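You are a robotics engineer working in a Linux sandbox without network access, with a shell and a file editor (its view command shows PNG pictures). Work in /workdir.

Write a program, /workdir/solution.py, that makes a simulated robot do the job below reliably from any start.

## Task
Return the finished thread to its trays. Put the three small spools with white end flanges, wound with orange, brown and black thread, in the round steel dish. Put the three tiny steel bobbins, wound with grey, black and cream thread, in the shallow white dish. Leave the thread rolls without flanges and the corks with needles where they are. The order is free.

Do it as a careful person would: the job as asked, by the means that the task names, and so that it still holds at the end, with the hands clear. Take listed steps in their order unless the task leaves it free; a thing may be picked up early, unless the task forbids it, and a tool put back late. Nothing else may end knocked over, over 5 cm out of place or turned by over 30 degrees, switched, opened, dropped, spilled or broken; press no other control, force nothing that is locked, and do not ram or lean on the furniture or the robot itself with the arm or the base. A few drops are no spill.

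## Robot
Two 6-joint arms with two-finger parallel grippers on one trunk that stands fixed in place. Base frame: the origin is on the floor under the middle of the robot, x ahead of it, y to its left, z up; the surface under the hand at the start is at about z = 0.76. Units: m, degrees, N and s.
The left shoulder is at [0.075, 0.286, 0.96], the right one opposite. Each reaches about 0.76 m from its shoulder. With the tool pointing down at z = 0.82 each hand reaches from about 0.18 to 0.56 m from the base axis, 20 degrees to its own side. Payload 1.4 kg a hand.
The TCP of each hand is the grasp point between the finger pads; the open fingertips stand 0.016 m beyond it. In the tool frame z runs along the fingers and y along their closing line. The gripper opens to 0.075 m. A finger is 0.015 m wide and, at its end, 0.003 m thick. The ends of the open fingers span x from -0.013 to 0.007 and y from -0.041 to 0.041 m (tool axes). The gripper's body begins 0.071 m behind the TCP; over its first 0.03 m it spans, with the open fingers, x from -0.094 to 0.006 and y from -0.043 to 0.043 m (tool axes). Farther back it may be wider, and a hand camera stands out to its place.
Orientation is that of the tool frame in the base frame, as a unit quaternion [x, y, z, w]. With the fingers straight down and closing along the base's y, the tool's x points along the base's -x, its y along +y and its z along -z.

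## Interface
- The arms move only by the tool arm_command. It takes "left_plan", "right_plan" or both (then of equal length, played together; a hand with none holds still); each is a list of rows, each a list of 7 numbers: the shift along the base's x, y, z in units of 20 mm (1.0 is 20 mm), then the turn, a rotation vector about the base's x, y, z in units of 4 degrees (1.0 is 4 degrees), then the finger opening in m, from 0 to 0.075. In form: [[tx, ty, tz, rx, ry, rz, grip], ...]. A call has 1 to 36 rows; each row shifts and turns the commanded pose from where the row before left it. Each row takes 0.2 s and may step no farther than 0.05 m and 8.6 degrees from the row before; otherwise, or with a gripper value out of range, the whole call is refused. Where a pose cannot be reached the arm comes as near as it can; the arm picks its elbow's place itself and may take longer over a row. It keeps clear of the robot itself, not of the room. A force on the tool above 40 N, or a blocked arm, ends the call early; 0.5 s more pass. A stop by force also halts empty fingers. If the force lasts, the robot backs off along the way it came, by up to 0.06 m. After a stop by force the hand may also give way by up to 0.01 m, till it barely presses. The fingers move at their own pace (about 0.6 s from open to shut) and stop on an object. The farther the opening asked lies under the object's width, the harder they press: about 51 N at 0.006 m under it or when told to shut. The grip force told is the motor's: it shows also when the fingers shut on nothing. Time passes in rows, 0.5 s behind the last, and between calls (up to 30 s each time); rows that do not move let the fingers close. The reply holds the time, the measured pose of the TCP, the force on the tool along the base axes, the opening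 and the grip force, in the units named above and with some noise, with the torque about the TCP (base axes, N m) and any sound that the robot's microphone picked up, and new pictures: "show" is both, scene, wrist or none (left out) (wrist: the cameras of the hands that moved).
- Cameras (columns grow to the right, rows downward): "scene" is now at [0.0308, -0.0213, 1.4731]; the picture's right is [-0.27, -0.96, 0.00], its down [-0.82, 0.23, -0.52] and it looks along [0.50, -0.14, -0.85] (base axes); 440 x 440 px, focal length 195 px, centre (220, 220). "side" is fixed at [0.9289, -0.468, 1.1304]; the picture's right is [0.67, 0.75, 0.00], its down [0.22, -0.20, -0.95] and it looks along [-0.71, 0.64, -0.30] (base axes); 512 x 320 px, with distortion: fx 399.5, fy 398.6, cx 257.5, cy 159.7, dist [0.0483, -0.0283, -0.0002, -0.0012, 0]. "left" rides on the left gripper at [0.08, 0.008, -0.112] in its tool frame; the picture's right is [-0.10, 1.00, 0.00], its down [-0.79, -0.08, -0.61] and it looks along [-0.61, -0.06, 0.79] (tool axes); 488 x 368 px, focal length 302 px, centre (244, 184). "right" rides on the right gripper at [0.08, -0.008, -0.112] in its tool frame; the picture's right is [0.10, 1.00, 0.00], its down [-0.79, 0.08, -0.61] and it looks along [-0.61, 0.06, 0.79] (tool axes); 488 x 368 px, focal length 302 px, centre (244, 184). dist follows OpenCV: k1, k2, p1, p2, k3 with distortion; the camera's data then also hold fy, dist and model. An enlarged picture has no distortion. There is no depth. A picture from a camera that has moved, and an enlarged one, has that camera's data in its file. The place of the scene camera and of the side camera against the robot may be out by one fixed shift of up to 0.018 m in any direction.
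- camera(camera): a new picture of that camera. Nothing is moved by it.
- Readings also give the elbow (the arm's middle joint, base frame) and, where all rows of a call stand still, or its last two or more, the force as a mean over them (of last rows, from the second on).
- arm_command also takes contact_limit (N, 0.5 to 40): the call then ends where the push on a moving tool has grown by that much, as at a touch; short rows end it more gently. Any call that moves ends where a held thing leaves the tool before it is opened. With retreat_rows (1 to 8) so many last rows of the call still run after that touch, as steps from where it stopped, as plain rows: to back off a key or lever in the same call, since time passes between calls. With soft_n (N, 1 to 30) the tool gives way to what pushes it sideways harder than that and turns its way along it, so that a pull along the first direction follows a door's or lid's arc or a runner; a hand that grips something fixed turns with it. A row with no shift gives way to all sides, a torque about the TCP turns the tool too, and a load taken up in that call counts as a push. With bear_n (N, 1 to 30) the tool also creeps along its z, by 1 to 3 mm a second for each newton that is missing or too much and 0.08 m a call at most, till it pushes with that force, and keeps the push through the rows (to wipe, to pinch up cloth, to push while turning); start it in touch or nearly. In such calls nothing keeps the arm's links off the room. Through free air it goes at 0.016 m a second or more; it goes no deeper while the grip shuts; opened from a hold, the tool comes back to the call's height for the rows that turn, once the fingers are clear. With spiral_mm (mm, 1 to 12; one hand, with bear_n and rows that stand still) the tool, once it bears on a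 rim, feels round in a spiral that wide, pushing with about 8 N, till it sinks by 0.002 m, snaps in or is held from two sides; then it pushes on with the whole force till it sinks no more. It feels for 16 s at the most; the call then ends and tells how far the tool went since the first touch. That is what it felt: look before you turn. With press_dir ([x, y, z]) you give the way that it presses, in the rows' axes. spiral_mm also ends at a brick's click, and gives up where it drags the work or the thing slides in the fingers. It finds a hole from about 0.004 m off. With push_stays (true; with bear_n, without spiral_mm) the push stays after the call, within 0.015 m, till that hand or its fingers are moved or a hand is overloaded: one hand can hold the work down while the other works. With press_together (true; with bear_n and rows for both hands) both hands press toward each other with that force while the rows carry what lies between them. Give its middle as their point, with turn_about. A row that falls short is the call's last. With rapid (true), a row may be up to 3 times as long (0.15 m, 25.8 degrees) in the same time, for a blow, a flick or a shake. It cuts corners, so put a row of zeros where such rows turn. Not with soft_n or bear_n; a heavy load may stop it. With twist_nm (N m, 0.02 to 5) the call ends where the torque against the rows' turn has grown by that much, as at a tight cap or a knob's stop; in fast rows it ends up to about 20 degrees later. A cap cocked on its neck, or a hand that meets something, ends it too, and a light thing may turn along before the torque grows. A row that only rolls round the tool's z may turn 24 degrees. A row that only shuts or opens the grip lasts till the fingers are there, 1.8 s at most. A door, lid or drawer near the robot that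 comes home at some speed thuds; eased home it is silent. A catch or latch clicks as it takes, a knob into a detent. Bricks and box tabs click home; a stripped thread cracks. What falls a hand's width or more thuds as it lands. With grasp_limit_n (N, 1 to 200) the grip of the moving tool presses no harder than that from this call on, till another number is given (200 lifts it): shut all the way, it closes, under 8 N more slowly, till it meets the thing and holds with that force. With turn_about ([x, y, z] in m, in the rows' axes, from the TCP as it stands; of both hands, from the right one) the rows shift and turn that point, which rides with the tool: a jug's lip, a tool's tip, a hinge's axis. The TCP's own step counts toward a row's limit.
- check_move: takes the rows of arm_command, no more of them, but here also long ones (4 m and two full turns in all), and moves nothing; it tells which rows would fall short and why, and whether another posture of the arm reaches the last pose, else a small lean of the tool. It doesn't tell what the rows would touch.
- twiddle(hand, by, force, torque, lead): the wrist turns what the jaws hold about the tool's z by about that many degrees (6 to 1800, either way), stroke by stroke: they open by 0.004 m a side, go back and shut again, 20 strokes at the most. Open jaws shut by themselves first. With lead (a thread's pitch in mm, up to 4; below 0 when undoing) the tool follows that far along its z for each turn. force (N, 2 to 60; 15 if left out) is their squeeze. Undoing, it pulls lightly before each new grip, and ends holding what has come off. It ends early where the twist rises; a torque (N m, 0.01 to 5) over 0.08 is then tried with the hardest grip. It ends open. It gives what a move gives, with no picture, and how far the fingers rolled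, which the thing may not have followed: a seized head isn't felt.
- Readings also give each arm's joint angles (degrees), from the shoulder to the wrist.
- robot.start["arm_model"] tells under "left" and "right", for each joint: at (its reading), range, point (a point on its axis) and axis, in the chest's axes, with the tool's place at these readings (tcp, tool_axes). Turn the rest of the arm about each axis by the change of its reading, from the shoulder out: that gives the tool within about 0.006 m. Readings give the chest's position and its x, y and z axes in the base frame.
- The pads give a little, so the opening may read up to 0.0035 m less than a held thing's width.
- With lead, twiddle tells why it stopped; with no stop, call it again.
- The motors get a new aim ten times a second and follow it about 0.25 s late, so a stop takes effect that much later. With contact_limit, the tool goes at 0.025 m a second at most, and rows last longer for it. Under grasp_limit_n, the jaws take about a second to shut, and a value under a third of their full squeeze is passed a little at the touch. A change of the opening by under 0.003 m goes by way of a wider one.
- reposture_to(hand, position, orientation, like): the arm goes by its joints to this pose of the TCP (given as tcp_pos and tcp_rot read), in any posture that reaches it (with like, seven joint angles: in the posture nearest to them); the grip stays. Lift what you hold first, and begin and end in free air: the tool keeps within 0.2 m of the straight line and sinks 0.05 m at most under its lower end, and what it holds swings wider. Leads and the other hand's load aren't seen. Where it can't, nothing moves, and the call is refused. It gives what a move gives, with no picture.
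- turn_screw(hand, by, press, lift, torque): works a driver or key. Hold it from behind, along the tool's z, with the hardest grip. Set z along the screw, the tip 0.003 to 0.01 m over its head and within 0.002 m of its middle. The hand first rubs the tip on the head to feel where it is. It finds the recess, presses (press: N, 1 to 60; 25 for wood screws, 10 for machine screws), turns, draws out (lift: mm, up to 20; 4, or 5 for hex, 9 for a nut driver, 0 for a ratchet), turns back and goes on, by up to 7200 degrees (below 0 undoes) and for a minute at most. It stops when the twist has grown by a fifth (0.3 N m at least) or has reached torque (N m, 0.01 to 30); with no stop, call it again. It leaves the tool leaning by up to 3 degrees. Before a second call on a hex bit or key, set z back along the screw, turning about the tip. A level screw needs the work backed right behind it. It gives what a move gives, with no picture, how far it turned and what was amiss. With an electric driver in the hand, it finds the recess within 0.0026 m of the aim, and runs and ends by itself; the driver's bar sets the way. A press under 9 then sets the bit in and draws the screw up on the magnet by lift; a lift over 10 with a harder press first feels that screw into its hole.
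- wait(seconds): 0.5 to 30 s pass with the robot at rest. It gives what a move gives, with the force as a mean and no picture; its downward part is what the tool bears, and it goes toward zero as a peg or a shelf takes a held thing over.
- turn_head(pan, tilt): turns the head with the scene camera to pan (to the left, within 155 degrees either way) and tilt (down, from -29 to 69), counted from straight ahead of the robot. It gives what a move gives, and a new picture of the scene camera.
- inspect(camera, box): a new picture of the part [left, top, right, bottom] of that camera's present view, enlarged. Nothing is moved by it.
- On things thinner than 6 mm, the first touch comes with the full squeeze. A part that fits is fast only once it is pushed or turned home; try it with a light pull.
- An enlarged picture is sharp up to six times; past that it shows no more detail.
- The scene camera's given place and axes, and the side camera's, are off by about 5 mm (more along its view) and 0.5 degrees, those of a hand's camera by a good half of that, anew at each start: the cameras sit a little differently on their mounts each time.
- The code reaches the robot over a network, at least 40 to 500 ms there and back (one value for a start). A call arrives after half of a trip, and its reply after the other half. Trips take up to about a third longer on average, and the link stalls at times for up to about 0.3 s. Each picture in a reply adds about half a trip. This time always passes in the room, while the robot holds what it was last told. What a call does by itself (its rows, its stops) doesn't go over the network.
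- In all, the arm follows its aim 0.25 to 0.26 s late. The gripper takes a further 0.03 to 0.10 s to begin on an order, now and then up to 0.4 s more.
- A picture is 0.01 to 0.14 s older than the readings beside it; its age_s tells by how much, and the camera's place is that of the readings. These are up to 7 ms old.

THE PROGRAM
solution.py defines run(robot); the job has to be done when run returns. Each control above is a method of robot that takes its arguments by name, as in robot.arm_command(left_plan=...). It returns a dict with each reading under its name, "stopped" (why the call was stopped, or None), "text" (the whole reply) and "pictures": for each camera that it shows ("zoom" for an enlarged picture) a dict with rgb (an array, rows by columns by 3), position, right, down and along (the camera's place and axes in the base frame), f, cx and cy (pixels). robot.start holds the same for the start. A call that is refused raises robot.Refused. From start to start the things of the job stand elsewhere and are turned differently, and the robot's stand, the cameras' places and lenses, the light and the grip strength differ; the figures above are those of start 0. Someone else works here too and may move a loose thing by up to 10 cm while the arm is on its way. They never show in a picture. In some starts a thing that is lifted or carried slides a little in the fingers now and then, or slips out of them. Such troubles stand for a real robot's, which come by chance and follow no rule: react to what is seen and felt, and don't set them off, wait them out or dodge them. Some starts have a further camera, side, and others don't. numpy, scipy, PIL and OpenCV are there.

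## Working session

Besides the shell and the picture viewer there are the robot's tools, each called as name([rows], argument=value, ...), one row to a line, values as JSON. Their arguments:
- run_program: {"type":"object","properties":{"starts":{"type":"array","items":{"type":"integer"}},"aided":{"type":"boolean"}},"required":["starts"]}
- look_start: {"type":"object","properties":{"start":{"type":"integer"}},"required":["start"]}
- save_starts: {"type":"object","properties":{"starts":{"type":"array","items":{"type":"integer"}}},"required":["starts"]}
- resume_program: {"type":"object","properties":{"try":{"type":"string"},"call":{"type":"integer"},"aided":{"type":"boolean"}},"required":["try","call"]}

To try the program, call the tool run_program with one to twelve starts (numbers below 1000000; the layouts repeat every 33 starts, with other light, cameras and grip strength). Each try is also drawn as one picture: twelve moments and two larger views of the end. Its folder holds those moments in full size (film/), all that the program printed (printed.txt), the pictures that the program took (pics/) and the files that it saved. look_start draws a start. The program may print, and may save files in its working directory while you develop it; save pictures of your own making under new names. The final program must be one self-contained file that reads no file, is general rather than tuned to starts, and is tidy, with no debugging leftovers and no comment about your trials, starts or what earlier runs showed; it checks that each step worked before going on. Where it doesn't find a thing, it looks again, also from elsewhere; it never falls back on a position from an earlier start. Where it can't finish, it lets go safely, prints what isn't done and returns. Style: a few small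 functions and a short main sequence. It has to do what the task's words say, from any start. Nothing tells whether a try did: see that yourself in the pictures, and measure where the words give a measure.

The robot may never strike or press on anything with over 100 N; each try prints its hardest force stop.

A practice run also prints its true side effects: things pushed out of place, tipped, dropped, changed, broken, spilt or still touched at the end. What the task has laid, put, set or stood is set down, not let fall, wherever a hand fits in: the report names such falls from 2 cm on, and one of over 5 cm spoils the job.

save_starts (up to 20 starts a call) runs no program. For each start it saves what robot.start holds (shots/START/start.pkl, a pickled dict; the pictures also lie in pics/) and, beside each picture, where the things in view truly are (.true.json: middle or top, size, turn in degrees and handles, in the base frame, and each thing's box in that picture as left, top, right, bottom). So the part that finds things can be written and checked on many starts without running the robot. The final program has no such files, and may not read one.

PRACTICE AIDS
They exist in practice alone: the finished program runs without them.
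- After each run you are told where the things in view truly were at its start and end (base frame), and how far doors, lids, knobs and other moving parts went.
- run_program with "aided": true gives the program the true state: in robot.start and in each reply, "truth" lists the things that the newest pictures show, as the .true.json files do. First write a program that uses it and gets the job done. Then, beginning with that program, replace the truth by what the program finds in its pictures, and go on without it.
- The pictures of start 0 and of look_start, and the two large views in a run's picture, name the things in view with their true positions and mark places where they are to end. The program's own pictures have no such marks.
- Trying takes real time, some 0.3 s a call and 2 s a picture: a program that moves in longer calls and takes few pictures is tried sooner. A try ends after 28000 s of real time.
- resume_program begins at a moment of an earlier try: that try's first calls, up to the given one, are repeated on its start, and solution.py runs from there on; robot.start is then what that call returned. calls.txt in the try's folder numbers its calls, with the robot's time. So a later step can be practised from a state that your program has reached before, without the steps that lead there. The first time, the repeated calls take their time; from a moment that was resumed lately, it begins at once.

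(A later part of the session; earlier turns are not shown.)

run_program(starts=[453055,316075,257141,157293,601115,681969,714881,541335,2611,920343])

```text
start 453055: the program ran to its end; ended at 666 s after 303 calls; force stops 0; side effects: none; picture: runs/052_start453055/film.png
truly, at the start (base frame, m): thread spool middle [0.382, -0.003, 0.777], turned -96.0 degrees; bobbin dish middle [0.455, 0.13, 0.781], turned -90.0 degrees; thread spool middle [0.526, 0.002, 0.777], turned -94.0 degrees; thread spool middle [0.461, -0.003, 0.777], turned -96.0 degrees; bobbin middle [0.527, -0.106, 0.77], turned -86.0 degrees; button dish middle [0.59, 0.11, 0.772], turned -90.0 degrees; bobbin middle [0.491, -0.104, 0.77], turned -75.0 degrees; bobbin middle [0.413, -0.099, 0.766], turned -136.0 degrees; linen thread roll middle [0.304, -0.005, 0.779], turned -92.0 degrees; printed needle cork middle [0.295, -0.111, 0.775], turned 64.0 degrees; linen thread roll middle [0.302, -0.062, 0.777], turned -102.0 degrees; sewing needle middle [0.341, -0.102, 0.785], turned 57.0 degrees; sewing needle middle [0.346, -0.111, 0.787], turned 56.0 degrees; sewing needle middle [0.344, -0.116, 0.781], turned 56.0 degrees; sewing needle middle [0.339, -0.121, 0.779], turned 57.0 degrees; sewing needle middle [0.345, -0.108, 0.78], turned 56.0 degrees
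truly, at the end (base frame, m): thread spool middle [0.426, 0.107, 0.791], turned -138.0 degrees; bobbin dish middle [0.455, 0.13, 0.781], turned -90.0 degrees; thread spool middle [0.49, 0.125, 0.791], turned -95.0 degrees; thread spool middle [0.438, 0.163, 0.791], turned -88.0 degrees; bobbin middle [0.579, 0.094, 0.774], turned -167.0 degrees; button dish middle [0.591, 0.11, 0.772], turned -88.0 degrees; bobbin middle [0.606, 0.115, 0.778], turned -130.0 degrees; bobbin middle [0.577, 0.121, 0.774], turned -166.0 degrees; zip pull middle [0.323, -0.341, 0.765], turned to -0.0 degrees (shut 0.0, open 165.0); zip slider middle [0.312, -0.341, 0.762], slid to -0.0 (shut 0.0, open 0.312); zip tape middle [0.309, -0.342, 0.762], turned to 0.0 degrees (shut 0.0, open 100.0); zip tape middle [0.369, -0.344, 0.761], turned to 0.0 degrees (shut 0.0, open 100.0); zip tape middle [0.354, -0.311, 0.763], turned to -0.0 degrees (shut 0.0, open 100.0); zip tape middle [0.286, -0.309, 0.764], turned to 0.0 degrees (shut 0.0, open 100.0); bag lining middle [0.384, 0.416, 0.775], its own corners [[0.277, 0.535, 0.774], [0.282, 0.303, 0.774], [0.475, 0.302, 0.776], [0.47, 0.535, 0.776]], 100% lying open; zip tape middle [0.351, -0.289, 0.762], turned to 0.0 degrees (shut 0.0, open 100.0)
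truly, parts that move: zip pull turns from 0 (shut) to 165 (open) degrees: -0 at the start, -0 to -0 on the way, -0 at the end; zip slider slides from 0 (shut) to 312 (open) mm: -0 at the start, -0 to -0 on the way, -0 at the end; zip tape turns from 0 (shut) to 100 (open) degrees: 0 at the start, 0 to 0 on the way, 0 at the end; zip tape turns from 0 (shut) to 100 (open) degrees: 0 at the start, 0 to 0 on the way, 0 at the end; zip tape turns from 0 (shut) to 100 (open) degrees: -0 at the start, -0 to -0 on the way, -0 at the end; zip tape turns from 0 (shut) to 100 (open) degrees: 0 at the start, 0 to 0 on the way, 0 at the end; zip tape turns from 0 (shut) to 100 (open) degrees: 0 at the start, 0 to 0 on the way, 0 at the end; zip tape turns from 0 (shut) to 100 (open) degrees: -0 at the start, -0 to -0 on the way, -0 at the end
Done: all spools and bobbins are in their dishes

start 316075: the program ran to its end; ended at 711 s after 292 calls; force stops 0; side effects: none; picture: runs/052_start316075/film.png
truly, at the start (base frame, m): thread spool middle [0.332, 0.047, 0.777], turned -96.0 degrees; bobbin dish middle [0.405, 0.18, 0.781], turned -90.0 degrees; thread spool middle [0.476, 0.052, 0.777], turned -94.0 degrees; thread spool middle [0.411, 0.047, 0.777], turned -96.0 degrees; bobbin middle [0.477, -0.056, 0.77], turned -86.0 degrees; button dish middle [0.54, 0.16, 0.772], turned -90.0 degrees; bobbin middle [0.441, -0.054, 0.77], turned -75.0 degrees; bobbin middle [0.393, -0.028, 0.766], turned -71.0 degrees; sewing needle middle [0.296, -0.061, 0.787], turned 56.0 degrees; sewing needle middle [0.292, -0.052, 0.785], turned 57.0 degrees; sewing needle middle [0.294, -0.066, 0.781], turned 56.0 degrees; sewing needle middle [0.289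, -0.071, 0.779], turned 57.0 degrees; sewing needle middle [0.295, -0.058, 0.78], turned 56.0 degrees; printed needle cork middle [0.245, -0.061, 0.775], turned 64.0 degrees; sewing needle middle [0.294, -0.048, 0.777], turned 57.0 degrees; sewing needle middle [0.289, -0.062, 0.774], turned 57.0 degrees
truly, at the end (base frame, m): thread spool middle [0.384, 0.214, 0.791], turned 123.0 degrees; bobbin dish middle [0.405, 0.18, 0.781], turned -90.0 degrees; thread spool middle [0.39, 0.155, 0.791], turned -167.0 degrees; thread spool middle [0.432, 0.192, 0.791], turned -116.0 degrees; bobbin middle [0.524, 0.161, 0.778], turned -52.0 degrees; button dish middle [0.54, 0.16, 0.772], turned -90.0 degrees; bobbin middle [0.556, 0.157, 0.778], turned 93.0 degrees; bobbin middle [0.538, 0.177, 0.774], turned 79.0 degrees; zip tape middle [0.319, -0.294, 0.761], turned to 0.0 degrees (shut 0.0, open 100.0); zip tape middle [0.379, -0.302, 0.762], turned to -0.0 degrees (shut 0.0, open 100.0); zip pull middle [0.273, -0.291, 0.765], turned to -0.0 degrees (shut 0.0, open 165.0); zip tape middle [0.259, -0.292, 0.762], turned to 0.0 degrees (shut 0.0, open 100.0); zip tape middle [0.304, -0.261, 0.763], turned to -0.0 degrees (shut 0.0, open 100.0); fine metal zip middle [0.367, -0.261, 0.764], turned -90.0 degrees; stiff leather panel middle [0.26, -0.465, 0.761], turned -87.0 degrees; bag lining middle [0.334, 0.466, 0.775], its own corners [[0.227, 0.585, 0.774], [0.232, 0.353, 0.774], [0.425, 0.352, 0.776], [0.42, 0.585, 0.776]], 100% lying open
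truly, parts that move: zip tape turns from 0 (shut) to 100 (open) degrees: 0 at the start, 0 to 0 on the way, 0 at the end; zip tape turns from 0 (shut) to 100 (open) degrees: -0 at the start, -0 to -0 on the way, -0 at the end; zip pull turns from 0 (shut) to 165 (open) degrees: -0 at the start, -0 to -0 on the way, -0 at the end; zip slider slides from 0 (shut) to 312 (open) mm: -0 at the start, -0 to -0 on the way, -0 at the end; zip tape turns from 0 (shut) to 100 (open) degrees: 0 at the start, 0 to 0 on the way, 0 at the end; zip tape turns from 0 (shut) to 100 (open) degrees: -0 at the start, -0 to -0 on the way, -0 at the end; zip tape turns from 0 (shut) to 100 (open) degrees: 0 at the start, 0 to 0.8 on the way, 0.8 at the end; zip tape turns from 0 (shut) to 100 (open) degrees: 0.8 at the start, 0.8 to 0.8 on the way, 0.8 at the end
Done: all spools and bobbins are in their dishes

start 257141: the program ran to its end; ended at 688 s after 300 calls; force stops 0; side effects: none; picture: runs/052_start257141/film.png
truly, at the start (base frame, m): thread spool middle [0.382, -0.003, 0.777], turned -96.0 degrees; bobbin dish middle [0.455, 0.13, 0.781], turned -90.0 degrees; thread spool middle [0.526, 0.002, 0.777], turned -94.0 degrees; thread spool middle [0.461, -0.003, 0.777], turned -96.0 degrees; bobbin middle [0.527, -0.106, 0.77], turned -86.0 degrees; button dish middle [0.59, 0.11, 0.772], turned -90.0 degrees; bobbin middle [0.491, -0.104, 0.77], turned -75.0 degrees; bobbin middle [0.432, -0.082, 0.766], turned -139.0 degrees; sewing needle middle [0.346, -0.111, 0.787], turned 56.0 degrees; sewing needle middle [0.341, -0.102, 0.785], turned 57.0 degrees; sewing needle middle [0.344, -0.116, 0.781], turned 56.0 degrees; sewing needle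 middle [0.339, -0.121, 0.779], turned 57.0 degrees; printed needle cork middle [0.295, -0.111, 0.775], turned 64.0 degrees; sewing needle middle [0.345, -0.108, 0.78], turned 56.0 degrees; sewing needle middle [0.339, -0.112, 0.774], turned 57.0 degrees; sewing needle middle [0.344, -0.098, 0.777], turned 57.0 degrees
truly, at the end (base frame, m): thread spool middle [0.419, 0.145, 0.791], turned 161.0 degrees; bobbin dish middle [0.455, 0.13, 0.781], turned -90.0 degrees; thread spool middle [0.462, 0.099, 0.791], turned -134.0 degrees; thread spool middle [0.475, 0.157, 0.791], turned -91.0 degrees; bobbin middle [0.578, 0.125, 0.779], turned 132.0 degrees; button dish middle [0.59, 0.11, 0.772], turned -90.0 degrees; bobbin middle [0.609, 0.109, 0.778], turned -119.0 degrees; bobbin middle [0.584, 0.097, 0.774], turned 168.0 degrees; zip pull middle [0.323, -0.341, 0.765], turned to -0.0 degrees (shut 0.0, open 165.0); zip slider middle [0.312, -0.341, 0.762], slid to -0.0 (shut 0.0, open 0.312); zip tape middle [0.309, -0.342, 0.762], turned to 0.0 degrees (shut 0.0, open 100.0); zip tape middle [0.369, -0.344, 0.761], turned to 0.0 degrees (shut 0.0, open 100.0); bag lining middle [0.384, 0.416, 0.775], its own corners [[0.277, 0.535, 0.774], [0.282, 0.303, 0.774], [0.475, 0.302, 0.776], [0.47, 0.535, 0.776]], 100% lying open; zip tape middle [0.354, -0.311, 0.763], turned to -0.0 degrees (shut 0.0, open 100.0); zip tape middle [0.286, -0.309, 0.764], turned to 0.0 degrees (shut 0.0, open 100.0); felt-covered pressing board middle [0.38, 0.42, 0.767], turned -90.0 degrees
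truly, parts that move: zip pull turns from 0 (shut) to 165 (open) degrees: -0 at the start, -0 to -0 on the way, -0 at the end; zip slider slides from 0 (shut) to 312 (open) mm: -0 at the start, -0 to -0 on the way, -0 at the end; zip tape turns from 0 (shut) to 100 (open) degrees: 0 at the start, 0 to 0 on the way, 0 at the end; zip tape turns from 0 (shut) to 100 (open) degrees: 0 at the start, 0 to 0 on the way, 0 at the end; zip tape turns from 0 (shut) to 100 (open) degrees: -0 at the start, -0 to -0 on the way, -0 at the end; zip tape turns from 0 (shut) to 100 (open) degrees: 0 at the start, 0 to 0 on the way, 0 at the end; zip tape turns from 0 (shut) to 100 (open) degrees: 0 at the start, 0 to 0 on the way, 0 at the end; zip tape turns from 0 (shut) to 100 (open) degrees: -0 at the start, -0 to -0 on the way, -0 at the end
Done: all spools and bobbins are in their dishes

start 157293: the program ran to its end; ended at 654 s after 309 calls; force stops 0; side effects: none; picture: runs/052_start157293/film.png
truly, at the start (base frame, m): thread spool middle [0.382, -0.053, 0.777], turned -96.0 degrees; bobbin dish middle [0.455, 0.08, 0.781], turned -90.0 degrees; thread spool middle [0.526, -0.048, 0.777], turned -94.0 degrees; thread spool middle [0.461, -0.053, 0.777], turned -96.0 degrees; bobbin middle [0.527, -0.156, 0.77], turned -86.0 degrees; button dish middle [0.59, 0.06, 0.772], turned -90.0 degrees; bobbin middle [0.491, -0.154, 0.77], turned -75.0 degrees; bobbin middle [0.415, -0.14, 0.766], turned -13.0 degrees; sewing needle middle [0.346, -0.161, 0.787], turned 56.0 degrees; sewing needle middle [0.341, -0.152, 0.785], turned 57.0 degrees; printed needle cork middle [0.295, -0.161, 0.775], turned 64.0 degrees; sewing needle middle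 [0.344, -0.166, 0.781], turned 56.0 degrees; sewing needle middle [0.339, -0.171, 0.779], turned 57.0 degrees; sewing needle middle [0.345, -0.158, 0.78], turned 56.0 degrees; sewing needle middle [0.344, -0.148, 0.777], turned 57.0 degrees; linen thread roll middle [0.302, -0.112, 0.777], turned -102.0 degrees
truly, at the end (base frame, m): thread spool middle [0.433, 0.053, 0.791], turned -135.0 degrees; bobbin dish middle [0.455, 0.08, 0.781], turned -90.0 degrees; thread spool middle [0.484, 0.086, 0.791], turned 166.0 degrees; thread spool middle [0.433, 0.112, 0.791], turned 110.0 degrees; bobbin middle [0.567, 0.05, 0.774], turned -164.0 degrees; button dish middle [0.59, 0.06, 0.772], turned -90.0 degrees; bobbin middle [0.593, 0.036, 0.775], turned -149.0 degrees; bobbin middle [0.586, 0.075, 0.774], turned -24.0 degrees; zip pull middle [0.323, -0.391, 0.765], turned to -0.0 degrees (shut 0.0, open 165.0); zip tape middle [0.354, -0.361, 0.763], turned to -0.0 degrees (shut 0.0, open 100.0); zip slider middle [0.312, -0.391, 0.762], slid to -0.0 (shut 0.0, open 0.312); bag lining middle [0.384, 0.366, 0.775], its own corners [[0.277, 0.485, 0.774], [0.282, 0.253, 0.774], [0.475, 0.252, 0.776], [0.47, 0.485, 0.776]], 100% lying open; zip tape middle [0.309, -0.392, 0.762], turned to 0.0 degrees (shut 0.0, open 100.0); zip tape middle [0.286, -0.359, 0.764], turned to 0.0 degrees (shut 0.0, open 100.0); zip tape middle [0.351, -0.339, 0.762], turned to 0.0 degrees (shut 0.0, open 100.0); felt-covered pressing board middle [0.38, 0.37, 0.767], turned -90.0 degrees
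truly, parts that move: zip pull turns from 0 (shut) to 165 (open) degrees: -0 at the start, -0 to -0 on the way, -0 at the end; zip tape turns from 0 (shut) to 100 (open) degrees: -0 at the start, -0 to -0 on the way, -0 at the end; zip slider slides from 0 (shut) to 312 (open) mm: -0 at the start, -0 to -0 on the way, -0 at the end; zip tape turns from 0 (shut) to 100 (open) degrees: 0 at the start, 0 to 0 on the way, 0 at the end; zip tape turns from 0 (shut) to 100 (open) degrees: 0 at the start, 0 to 0 on the way, 0 at the end; zip tape turns from 0 (shut) to 100 (open) degrees: 0 at the start, 0 to 0 on the way, 0 at the end; zip tape turns from 0 (shut) to 100 (open) degrees: -0 at the start, -0 to -0 on the way, -0 at the end; zip tape turns from 0 (shut) to 100 (open) degrees: 0.1 at the start, 0.1 to 0.1 on the way, 0.1 at the end
Done: all spools and bobbins are in their dishes

start 601115: the program ran to its end; ended at 618 s after 291 calls; force stops 0; side effects: none; picture: runs/052_start601115/film.png
truly, at the start (base frame, m): thread spool middle [0.332, 0.047, 0.777], turned -96.0 degrees; bobbin dish middle [0.405, 0.18, 0.781], turned -90.0 degrees; thread spool middle [0.476, 0.052, 0.777], turned -94.0 degrees; thread spool middle [0.411, 0.047, 0.777], turned -96.0 degrees; bobbin middle [0.477, -0.056, 0.77], turned -86.0 degrees; button dish middle [0.54, 0.16, 0.772], turned -90.0 degrees; bobbin middle [0.441, -0.054, 0.77], turned -75.0 degrees; bobbin middle [0.409, -0.006, 0.766], turned 3.0 degrees; sewing needle middle [0.296, -0.061, 0.787], turned 56.0 degrees; sewing needle middle [0.292, -0.052, 0.785], turned 57.0 degrees; sewing needle middle [0.294, -0.066, 0.781], turned 56.0 degrees; sewing needle middle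 [0.289, -0.071, 0.779], turned 57.0 degrees; sewing needle middle [0.295, -0.058, 0.78], turned 56.0 degrees; printed needle cork middle [0.245, -0.061, 0.775], turned 64.0 degrees; sewing needle middle [0.294, -0.048, 0.777], turned 57.0 degrees; sewing needle middle [0.29, -0.062, 0.774], turned 57.0 degrees
truly, at the end (base frame, m): thread spool middle [0.373, 0.198, 0.791], turned -25.0 degrees; bobbin dish middle [0.405, 0.18, 0.781], turned -90.0 degrees; thread spool middle [0.429, 0.189, 0.791], turned -171.0 degrees; thread spool middle [0.395, 0.147, 0.791], turned -86.0 degrees; bobbin middle [0.523, 0.149, 0.779], turned 14.0 degrees; button dish middle [0.54, 0.16, 0.772], turned -90.0 degrees; bobbin middle [0.536, 0.181, 0.778], turned -133.0 degrees; bobbin middle [0.545, 0.139, 0.774], turned 108.0 degrees; zip tape middle [0.319, -0.294, 0.761], turned to 0.0 degrees (shut 0.0, open 100.0); bag lining middle [0.334, 0.466, 0.775], its own corners [[0.227, 0.585, 0.774], [0.232, 0.353, 0.774], [0.425, 0.352, 0.776], [0.42, 0.585, 0.776]], 100% lying open; zip tape middle [0.379, -0.301, 0.762], turned to -0.0 degrees (shut 0.0, open 100.0); zip pull middle [0.273, -0.291, 0.765], turned to -0.0 degrees (shut 0.0, open 165.0); felt-covered pressing board middle [0.33, 0.47, 0.767], turned -90.0 degrees; zip tape middle [0.259, -0.291, 0.762], turned to 0.0 degrees (shut 0.0, open 100.0); fine metal zip middle [0.367, -0.261, 0.764], turned -90.0 degrees; zip tape middle [0.304, -0.261, 0.763], turned to -0.0 degrees (shut 0.0, open 100.0)
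truly, parts that move: zip tape turns from 0 (shut) to 100 (open) degrees: 0 at the start, 0 to 0 on the way, 0 at the end; zip tape turns from 0 (shut) to 100 (open) degrees: -0 at the start, -0 to -0 on the way, -0 at the end; zip pull turns from 0 (shut) to 165 (open) degrees: -0 at the start, -0 to -0 on the way, -0 at the end; zip slider slides from 0 (shut) to 312 (open) mm: -0 at the start, -0 to -0 on the way, -0 at the end; zip tape turns from 0 (shut) to 100 (open) degrees: 0 at the start, 0 to 0 on the way, 0 at the end; zip tape turns from 0 (shut) to 100 (open) degrees: -0 at the start, -0 to -0 on the way, -0 at the end; zip tape turns from 0 (shut) to 100 (open) degrees: 0 at the start, 0 to 0 on the way, 0 at the end; zip tape turns from 0 (shut) to 100 (open) degrees: -0.2 at the start, -0.2 to -0.2 on the way, -0.2 at the end
Done: all spools and bobbins are in their dishes

start 681969: the program ran to its end; ended at 624 s after 280 calls; force stops 0; side effects: none; picture: runs/052_start681969/film.png
truly, at the start (base frame, m): thread spool middle [0.332, 0.047, 0.777], turned -96.0 degrees; bobbin dish middle [0.405, 0.18, 0.781], turned -90.0 degrees; thread spool middle [0.476, 0.052, 0.777], turned -94.0 degrees; thread spool middle [0.411, 0.047, 0.777], turned -96.0 degrees; bobbin middle [0.477, -0.056, 0.77], turned -86.0 degrees; button dish middle [0.54, 0.16, 0.772], turned -90.0 degrees; bobbin middle [0.441, -0.054, 0.77], turned -75.0 degrees; bobbin middle [0.404, -0.032, 0.766], turned 49.0 degrees; sewing needle middle [0.296, -0.061, 0.787], turned 56.0 degrees; sewing needle middle [0.294, -0.066, 0.781], turned 56.0 degrees; sewing needle middle [0.292, -0.052, 0.785], turned 57.0 degrees; sewing needle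 middle [0.289, -0.071, 0.779], turned 57.0 degrees; sewing needle middle [0.295, -0.058, 0.78], turned 56.0 degrees; sewing needle middle [0.289, -0.062, 0.774], turned 57.0 degrees; sewing needle middle [0.294, -0.048, 0.777], turned 57.0 degrees; sewing needle middle [0.293, -0.053, 0.772], turned 57.0 degrees
truly, at the end (base frame, m): thread spool middle [0.383, 0.156, 0.791], turned 57.0 degrees; bobbin dish middle [0.405, 0.18, 0.781], turned -90.0 degrees; thread spool middle [0.434, 0.173, 0.791], turned -68.0 degrees; thread spool middle [0.391, 0.211, 0.791], turned -22.0 degrees; bobbin middle [0.522, 0.164, 0.778], turned -94.0 degrees; button dish middle [0.54, 0.16, 0.772], turned -90.0 degrees; bobbin middle [0.555, 0.176, 0.778], turned 93.0 degrees; bobbin middle [0.531, 0.144, 0.774], turned -42.0 degrees; zip tape middle [0.319, -0.294, 0.761], turned to 0.0 degrees (shut 0.0, open 100.0); zip tape middle [0.379, -0.302, 0.762], turned to -0.0 degrees (shut 0.0, open 100.0); zip pull middle [0.273, -0.291, 0.765], turned to -0.0 degrees (shut 0.0, open 165.0); bag lining middle [0.334, 0.466, 0.775], its own corners [[0.227, 0.585, 0.774], [0.232, 0.353, 0.774], [0.425, 0.352, 0.776], [0.42, 0.585, 0.776]], 100% lying open; zip tape middle [0.259, -0.292, 0.762], turned to 0.0 degrees (shut 0.0, open 100.0); felt-covered pressing board middle [0.33, 0.47, 0.767], turned -90.0 degrees; fine metal zip middle [0.367, -0.261, 0.764], turned -90.0 degrees; zip tape middle [0.304, -0.261, 0.763], turned to -0.0 degrees (shut 0.0, open 100.0)
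truly, parts that move: zip tape turns from 0 (shut) to 100 (open) degrees: 0 at the start, 0 to 0 on the way, 0 at the end; zip tape turns from 0 (shut) to 100 (open) degrees: -0 at the start, -0 to -0 on the way, -0 at the end; zip tape turns from 0 (shut) to 100 (open) degrees: 0 at the start, 0 to 0 on the way, 0 at the end; zip tape turns from 0 (shut) to 100 (open) degrees: -0 at the start, -0 to -0 on the way, -0 at the end; zip pull turns from 0 (shut) to 165 (open) degrees: -0 at the start, -0 to -0 on the way, -0 at the end; zip slider slides from 0 (shut) to 312 (open) mm: -0 at the start, -0 to -0 on the way, -0 at the end; zip tape turns from 0 (shut) to 100 (open) degrees: 0 at the start, -0.2 to 0.8 on the way, 0.8 at the end; zip tape turns from 0 (shut) to 100 (open) degrees: 0.8 at the start, 0.8 to 0.8 on the way, 0.8 at the end
Done: all spools and bobbins are in their dishes

start 714881: the program ran to its end; ended at 670 s after 290 calls; force stops 0; side effects: none; picture: runs/052_start714881/film.png
truly, at the start (base frame, m): thread spool middle [0.282, -0.053, 0.777], turned -96.0 degrees; bobbin dish middle [0.355, 0.08, 0.781], turned -90.0 degrees; thread spool middle [0.426, -0.048, 0.777], turned -94.0 degrees; thread spool middle [0.361, -0.053, 0.777], turned -96.0 degrees; bobbin middle [0.427, -0.156, 0.77], turned -86.0 degrees; button dish middle [0.49, 0.06, 0.772], turned -90.0 degrees; bobbin middle [0.391, -0.154, 0.77], turned -75.0 degrees; bobbin middle [0.309, -0.156, 0.766], turned -48.0 degrees; sewing needle middle [0.246, -0.161, 0.787], turned 56.0 degrees; zip tape middle [0.302, -0.247, 0.761], turned to -0.0 degrees (shut 0.0, open 100.0); zip tape middle [0.295, -0.227, 0.762], turned to 0.6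 degrees (shut 0.0, open 100.0); zip pull middle [0.362, -0.212, 0.766], turned to -0.0 degrees (shut 0.0, open 165.0); zip tape middle [0.351, -0.23, 0.762], turned to -0.7 degrees (shut 0.0, open 100.0); sewing needle middle [0.244, -0.166, 0.781], turned 56.0 degrees; open-end jacket zip middle [0.29, -0.279, 0.763], turned -90.0 degrees; zip tape middle [0.32, -0.189, 0.762], turned to -0.5 degrees (shut 0.0, open 100.0)
truly, at the end (base frame, m): thread spool middle [0.337, 0.05, 0.791], turned 61.0 degrees; bobbin dish middle [0.355, 0.08, 0.781], turned -90.0 degrees; thread spool middle [0.388, 0.077, 0.791], turned 18.0 degrees; thread spool middle [0.334, 0.107, 0.791], turned 174.0 degrees; bobbin middle [0.479, 0.048, 0.778], turned -70.0 degrees; button dish middle [0.49, 0.06, 0.772], turned -90.0 degrees; bobbin middle [0.495, 0.083, 0.778], turned 149.0 degrees; bobbin middle [0.503, 0.043, 0.774], turned -118.0 degrees; bag lining middle [0.284, 0.366, 0.775], its own corners [[0.177, 0.485, 0.774], [0.182, 0.253, 0.774], [0.375, 0.252, 0.776], [0.37, 0.485, 0.776]], 100% lying open; fine metal zip middle [0.317, -0.361, 0.764], turned -90.0 degrees; felt-covered pressing board middle [0.28, 0.37, 0.767], turned -90.0 degrees; zip tape middle [0.312, -0.343, 0.762], turned to -0.0 degrees (shut 0.0, open 100.0); zip pull middle [0.378, -0.369, 0.768], turned to -0.0 degrees (shut 0.0, open 165.0); zip tape middle [0.329, -0.402, 0.762], turned to -0.0 degrees (shut 0.0, open 100.0); long two-way metal zip middle [0.352, -0.332, 0.761], turned -90.0 degrees; zip tape middle [0.296, -0.328, 0.761], turned to -0.0 degrees (shut 0.0, open 100.0)
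truly, parts that move: zip tape turns from 0 (shut) to 100 (open) degrees: -0 at the start, -0 to -0 on the way, -0 at the end; zip tape turns from 0 (shut) to 100 (open) degrees: 0.6 at the start, 0.6 to 0.6 on the way, 0.6 at the end; zip pull turns from 0 (shut) to 165 (open) degrees: -0 at the start, -0 to -0 on the way, -0 at the end; zip tape turns from 0 (shut) to 100 (open) degrees: -0.7 at the start, -0.7 to -0.7 on the way, -0.7 at the end; zip tape turns from 0 (shut) to 100 (open) degrees: -0.5 at the start, -0.5 to -0.5 on the way, -0.5 at the end; zip tape turns from 0 (shut) to 100 (open) degrees: -0 at the start, -0 to -0 on the way, -0 at the end; zip tape turns from 0 (shut) to 100 (open) degrees: -0 at the start, -0 to -0 on the way, -0 at the end; zip tape turns from 0 (shut) to 100 (open) degrees: -0.1 at the start, -0.1 to -0.1 on the way, -0.1 at the end
Done: all spools and bobbins are in their dishes

start 541335: the program ran to its end; ended at 681 s after 334 calls; force stops 0; side effects: none; picture: runs/052_start541335/film.png
truly, at the start (base frame, m): thread spool middle [0.282, 0.047, 0.777], turned -96.0 degrees; bobbin dish middle [0.355, 0.18, 0.781], turned -90.0 degrees; thread spool middle [0.426, 0.052, 0.777], turned -94.0 degrees; thread spool middle [0.361, 0.047, 0.777], turned -96.0 degrees; bobbin middle [0.427, -0.056, 0.77], turned -86.0 degrees; button dish middle [0.49, 0.16, 0.772], turned -90.0 degrees; bobbin middle [0.391, -0.054, 0.77], turned -75.0 degrees; bobbin middle [0.317, -0.036, 0.766], turned 160.0 degrees; sewing needle middle [0.246, -0.061, 0.787], turned 56.0 degrees; sewing needle middle [0.242, -0.052, 0.785], turned 57.0 degrees; sewing needle middle [0.244, -0.066, 0.781],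 turned 56.0 degrees; sewing needle middle [0.245, -0.058, 0.78], turned 56.0 degrees; sewing needle middle [0.239, -0.071, 0.779], turned 57.0 degrees; sewing needle middle [0.244, -0.048, 0.777], turned 57.0 degrees; sewing needle middle [0.308, -0.004, 0.785], turned 43.0 degrees; sewing needle middle [0.24, -0.062, 0.774], turned 57.0 degrees
truly, at the end (base frame, m): thread spool middle [0.335, 0.149, 0.791], turned -125.0 degrees; bobbin dish middle [0.355, 0.18, 0.781], turned -90.0 degrees; thread spool middle [0.343, 0.21, 0.791], turned -169.0 degrees; thread spool middle [0.387, 0.17, 0.791], turned -42.0 degrees; bobbin middle [0.478, 0.144, 0.778], turned 39.0 degrees; button dish middle [0.49, 0.16, 0.772], turned -90.0 degrees; bobbin middle [0.507, 0.149, 0.778], turned -134.0 degrees; bobbin middle [0.496, 0.172, 0.774], turned -54.0 degrees; zip tape middle [0.329, -0.301, 0.762], turned to -0.0 degrees (shut 0.0, open 100.0); two-way coil zip middle [0.387, -0.31, 0.764], turned -90.0 degrees; bag lining middle [0.284, 0.466, 0.775], its own corners [[0.177, 0.585, 0.774], [0.182, 0.353, 0.774], [0.375, 0.352, 0.776], [0.37, 0.585, 0.776]], 100% lying open; zip tape middle [0.269, -0.294, 0.761], turned to 0.0 degrees (shut 0.0, open 100.0); stiff leather panel middle [0.37, -0.465, 0.761], turned -92.0 degrees; zip pull middle [0.378, -0.269, 0.768], turned to -0.0 degrees (shut 0.0, open 165.0); fine metal zip middle [0.317, -0.261, 0.764], turned -90.0 degrees; zip tape middle [0.378, -0.271, 0.765], turned to -0.1 degrees (shut 0.0, open 100.0)
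truly, parts that move: zip tape turns from 0 (shut) to 100 (open) degrees: -0 at the start, -0 to -0 on the way, -0 at the end; zip tape turns from 0 (shut) to 100 (open) degrees: 0 at the start, 0 to 0 on the way, 0 at the end; zip pull turns from 0 (shut) to 165 (open) degrees: -0 at the start, -0 to -0 on the way, -0 at the end; zip tape turns from 0 (shut) to 100 (open) degrees: -0.1 at the start, -0.1 to -0.1 on the way, -0.1 at the end; zip tape turns from 0 (shut) to 100 (open) degrees: -0 at the start, -0.5 to -0 on the way, -0.5 at the end; zip tape turns from 0 (shut) to 100 (open) degrees: 0 at the start, 0 to 0 on the way, 0 at the end; zip tape turns from 0 (shut) to 100 (open) degrees: 0 at the start, 0 to 0 on the way, 0 at the end; zip tape turns from 0 (shut) to 100 (open) degrees: -0.2 at the start, -0.2 to -0.2 on the way, -0.2 at the end
Not seen to be done: 1 of 3 bobbins in the white dish, 0 outside it

start 2611: the program ran to its end; ended at 646 s after 298 calls; force stops 0; side effects: none; picture: runs/052_start2611/film.png
truly, at the start (base frame, m): thread spool middle [0.332, -0.053, 0.777], turned -96.0 degrees; bobbin dish middle [0.405, 0.08, 0.781], turned -90.0 degrees; thread spool middle [0.476, -0.048, 0.777], turned -94.0 degrees; thread spool middle [0.411, -0.053, 0.777], turned -96.0 degrees; bobbin middle [0.477, -0.156, 0.77], turned -86.0 degrees; button dish middle [0.547, 0.071, 0.772], turned -90.0 degrees; bobbin middle [0.441, -0.154, 0.77], turned -75.0 degrees; bobbin middle [0.406, -0.097, 0.766], turned -100.0 degrees; sewing needle middle [0.296, -0.161, 0.787], turned 56.0 degrees; sewing needle middle [0.291, -0.152, 0.785], turned 57.0 degrees; sewing needle middle [0.294, -0.166, 0.781],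 turned 56.0 degrees; sewing needle middle [0.295, -0.158, 0.78], turned 56.0 degrees; sewing needle middle [0.289, -0.171, 0.779], turned 57.0 degrees; sewing needle middle [0.294, -0.148, 0.777], turned 57.0 degrees; sewing needle middle [0.357, -0.104, 0.785], turned 43.0 degrees; sewing needle middle [0.293, -0.153, 0.772], turned 57.0 degrees
truly, at the end (base frame, m): thread spool middle [0.362, 0.076, 0.791], turned -171.0 degrees; bobbin dish middle [0.405, 0.08, 0.781], turned -90.0 degrees; thread spool middle [0.42, 0.054, 0.791], turned -175.0 degrees; thread spool middle [0.403, 0.116, 0.791], turned -60.0 degrees; bobbin middle [0.539, 0.054, 0.778], turned 0.0 degrees; button dish middle [0.547, 0.071, 0.772], turned -90.0 degrees; bobbin middle [0.531, 0.08, 0.779], turned -66.0 degrees; bobbin middle [0.566, 0.056, 0.774], turned -172.0 degrees; bag lining middle [0.334, 0.366, 0.775], its own corners [[0.227, 0.485, 0.774], [0.232, 0.253, 0.774], [0.425, 0.252, 0.776], [0.42, 0.485, 0.776]], 100% lying open; felt-covered pressing board middle [0.33, 0.37, 0.767], turned -90.0 degrees; zip tape middle [0.304, -0.361, 0.763], turned to -0.0 degrees (shut 0.0, open 100.0); fine metal zip middle [0.367, -0.361, 0.764], turned -90.0 degrees; zip tape middle [0.362, -0.343, 0.762], turned to -0.0 degrees (shut 0.0, open 100.0); zip tape middle [0.301, -0.339, 0.762], turned to 0.0 degrees (shut 0.0, open 100.0); zip tape middle [0.346, -0.328, 0.761], turned to -0.0 degrees (shut 0.0, open 100.0); zip tape middle [0.319, -0.394, 0.761], turned to 0.0 degrees (shut 0.0, open 100.0)
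truly, parts that move: zip tape turns from 0 (shut) to 100 (open) degrees: -0 at the start, -0 to -0 on the way, -0 at the end; zip tape turns from 0 (shut) to 100 (open) degrees: 0 at the start, 0 to 0 on the way, 0 at the end; zip tape turns from 0 (shut) to 100 (open) degrees: 0 at the start, 0 to 0 on the way, 0 at the end; zip tape turns from 0 (shut) to 100 (open) degrees: -0 at the start, -0 to -0 on the way, -0 at the end; zip tape turns from 0 (shut) to 100 (open) degrees: -0 at the start, -0 to -0 on the way, -0 at the end; zip tape turns from 0 (shut) to 100 (open) degrees: -0 at the start, -0.2 to 0.8 on the way, 0.8 at the end; zip pull turns from 0 (shut) to 165 (open) degrees: -0 at the start, -0 to -0 on the way, -0 at the end; zip tape turns from 0 (shut) to 100 (open) degrees: -0 at the start, -0 to -0 on the way, -0 at the end
Done: all spools and bobbins are in their dishes

start 920343: the program ran to its end; ended at 689 s after 291 calls; force stops 0; side effects: none; picture: runs/052_start920343/film.png
truly, at the start (base frame, m): thread spool middle [0.282, 0.047, 0.777], turned -96.0 degrees; bobbin dish middle [0.355, 0.18, 0.781], turned -90.0 degrees; thread spool middle [0.426, 0.052, 0.777], turned -94.0 degrees; thread spool middle [0.361, 0.047, 0.777], turned -96.0 degrees; bobbin middle [0.427, -0.056, 0.77], turned -86.0 degrees; button dish middle [0.49, 0.16, 0.772], turned -90.0 degrees; bobbin middle [0.391, -0.054, 0.77], turned -75.0 degrees; bobbin middle [0.36, -0.008, 0.766], turned -54.0 degrees; sewing needle middle [0.246, -0.061, 0.787], turned 56.0 degrees; sewing needle middle [0.242, -0.052, 0.785], turned 57.0 degrees; sewing needle middle [0.244, -0.066, 0.781], turned 56.0 degrees; sewing needle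 middle [0.239, -0.071, 0.779], turned 57.0 degrees; sewing needle middle [0.245, -0.058, 0.78], turned 56.0 degrees; sewing needle middle [0.244, -0.048, 0.777], turned 57.0 degrees; sewing needle middle [0.239, -0.062, 0.774], turned 57.0 degrees; sewing needle middle [0.308, 0.002, 0.785], turned 43.0 degrees
truly, at the end (base frame, m): thread spool middle [0.363, 0.211, 0.791], turned -106.0 degrees; bobbin dish middle [0.355, 0.18, 0.781], turned -90.0 degrees; thread spool middle [0.367, 0.15, 0.791], turned -57.0 degrees; thread spool middle [0.317, 0.178, 0.791], turned -158.0 degrees; bobbin middle [0.473, 0.162, 0.779], turned 2.0 degrees; button dish middle [0.49, 0.16, 0.772], turned -90.0 degrees; bobbin middle [0.506, 0.156, 0.779], turned -124.0 degrees; bobbin middle [0.481, 0.145, 0.774], turned -152.0 degrees; zip tape middle [0.329, -0.302, 0.762], turned to -0.0 degrees (shut 0.0, open 100.0); two-way coil zip middle [0.387, -0.31, 0.764], turned -90.0 degrees; bag lining middle [0.284, 0.466, 0.775], its own corners [[0.177, 0.585, 0.774], [0.182, 0.353, 0.774], [0.375, 0.352, 0.776], [0.37, 0.585, 0.776]], 100% lying open; zip tape middle [0.269, -0.294, 0.761], turned to 0.0 degrees (shut 0.0, open 100.0); zip pull middle [0.378, -0.269, 0.768], turned to -0.0 degrees (shut 0.0, open 165.0); fine metal zip middle [0.317, -0.261, 0.764], turned -90.0 degrees; zip tape middle [0.378, -0.271, 0.765], turned to -0.1 degrees (shut 0.0, open 100.0); felt-covered pressing board middle [0.28, 0.47, 0.767], turned -90.0 degrees
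truly, parts that move: zip tape turns from 0 (shut) to 100 (open) degrees: -0 at the start, -0 to -0 on the way, -0 at the end; zip tape turns from 0 (shut) to 100 (open) degrees: 0 at the start, 0 to 0 on the way, 0 at the end; zip tape turns from 0 (shut) to 100 (open) degrees: -0.1 at the start, -0.1 to -0.1 on the way, -0.1 at the end; zip slider slides from 0 (shut) to 176 (open) mm: 0 at the start, 0 to 0 on the way, 0 at the end; zip pull turns from 0 (shut) to 165 (open) degrees: -0 at the start, -0 to -0 on the way, -0 at the end; zip tape turns from 0 (shut) to 100 (open) degrees: -0 at the start, -0 to -0 on the way, -0 at the end; zip slider slides from 0 (shut) to 103 (open) mm: 0 at the start, 0 to 0 on the way, 0 at the end; zip tape turns from 0 (shut) to 100 (open) degrees: 0.8 at the start, 0.8 to 0.8 on the way, 0.8 at the end
Done: all spools and bobbins are in their dishes
```

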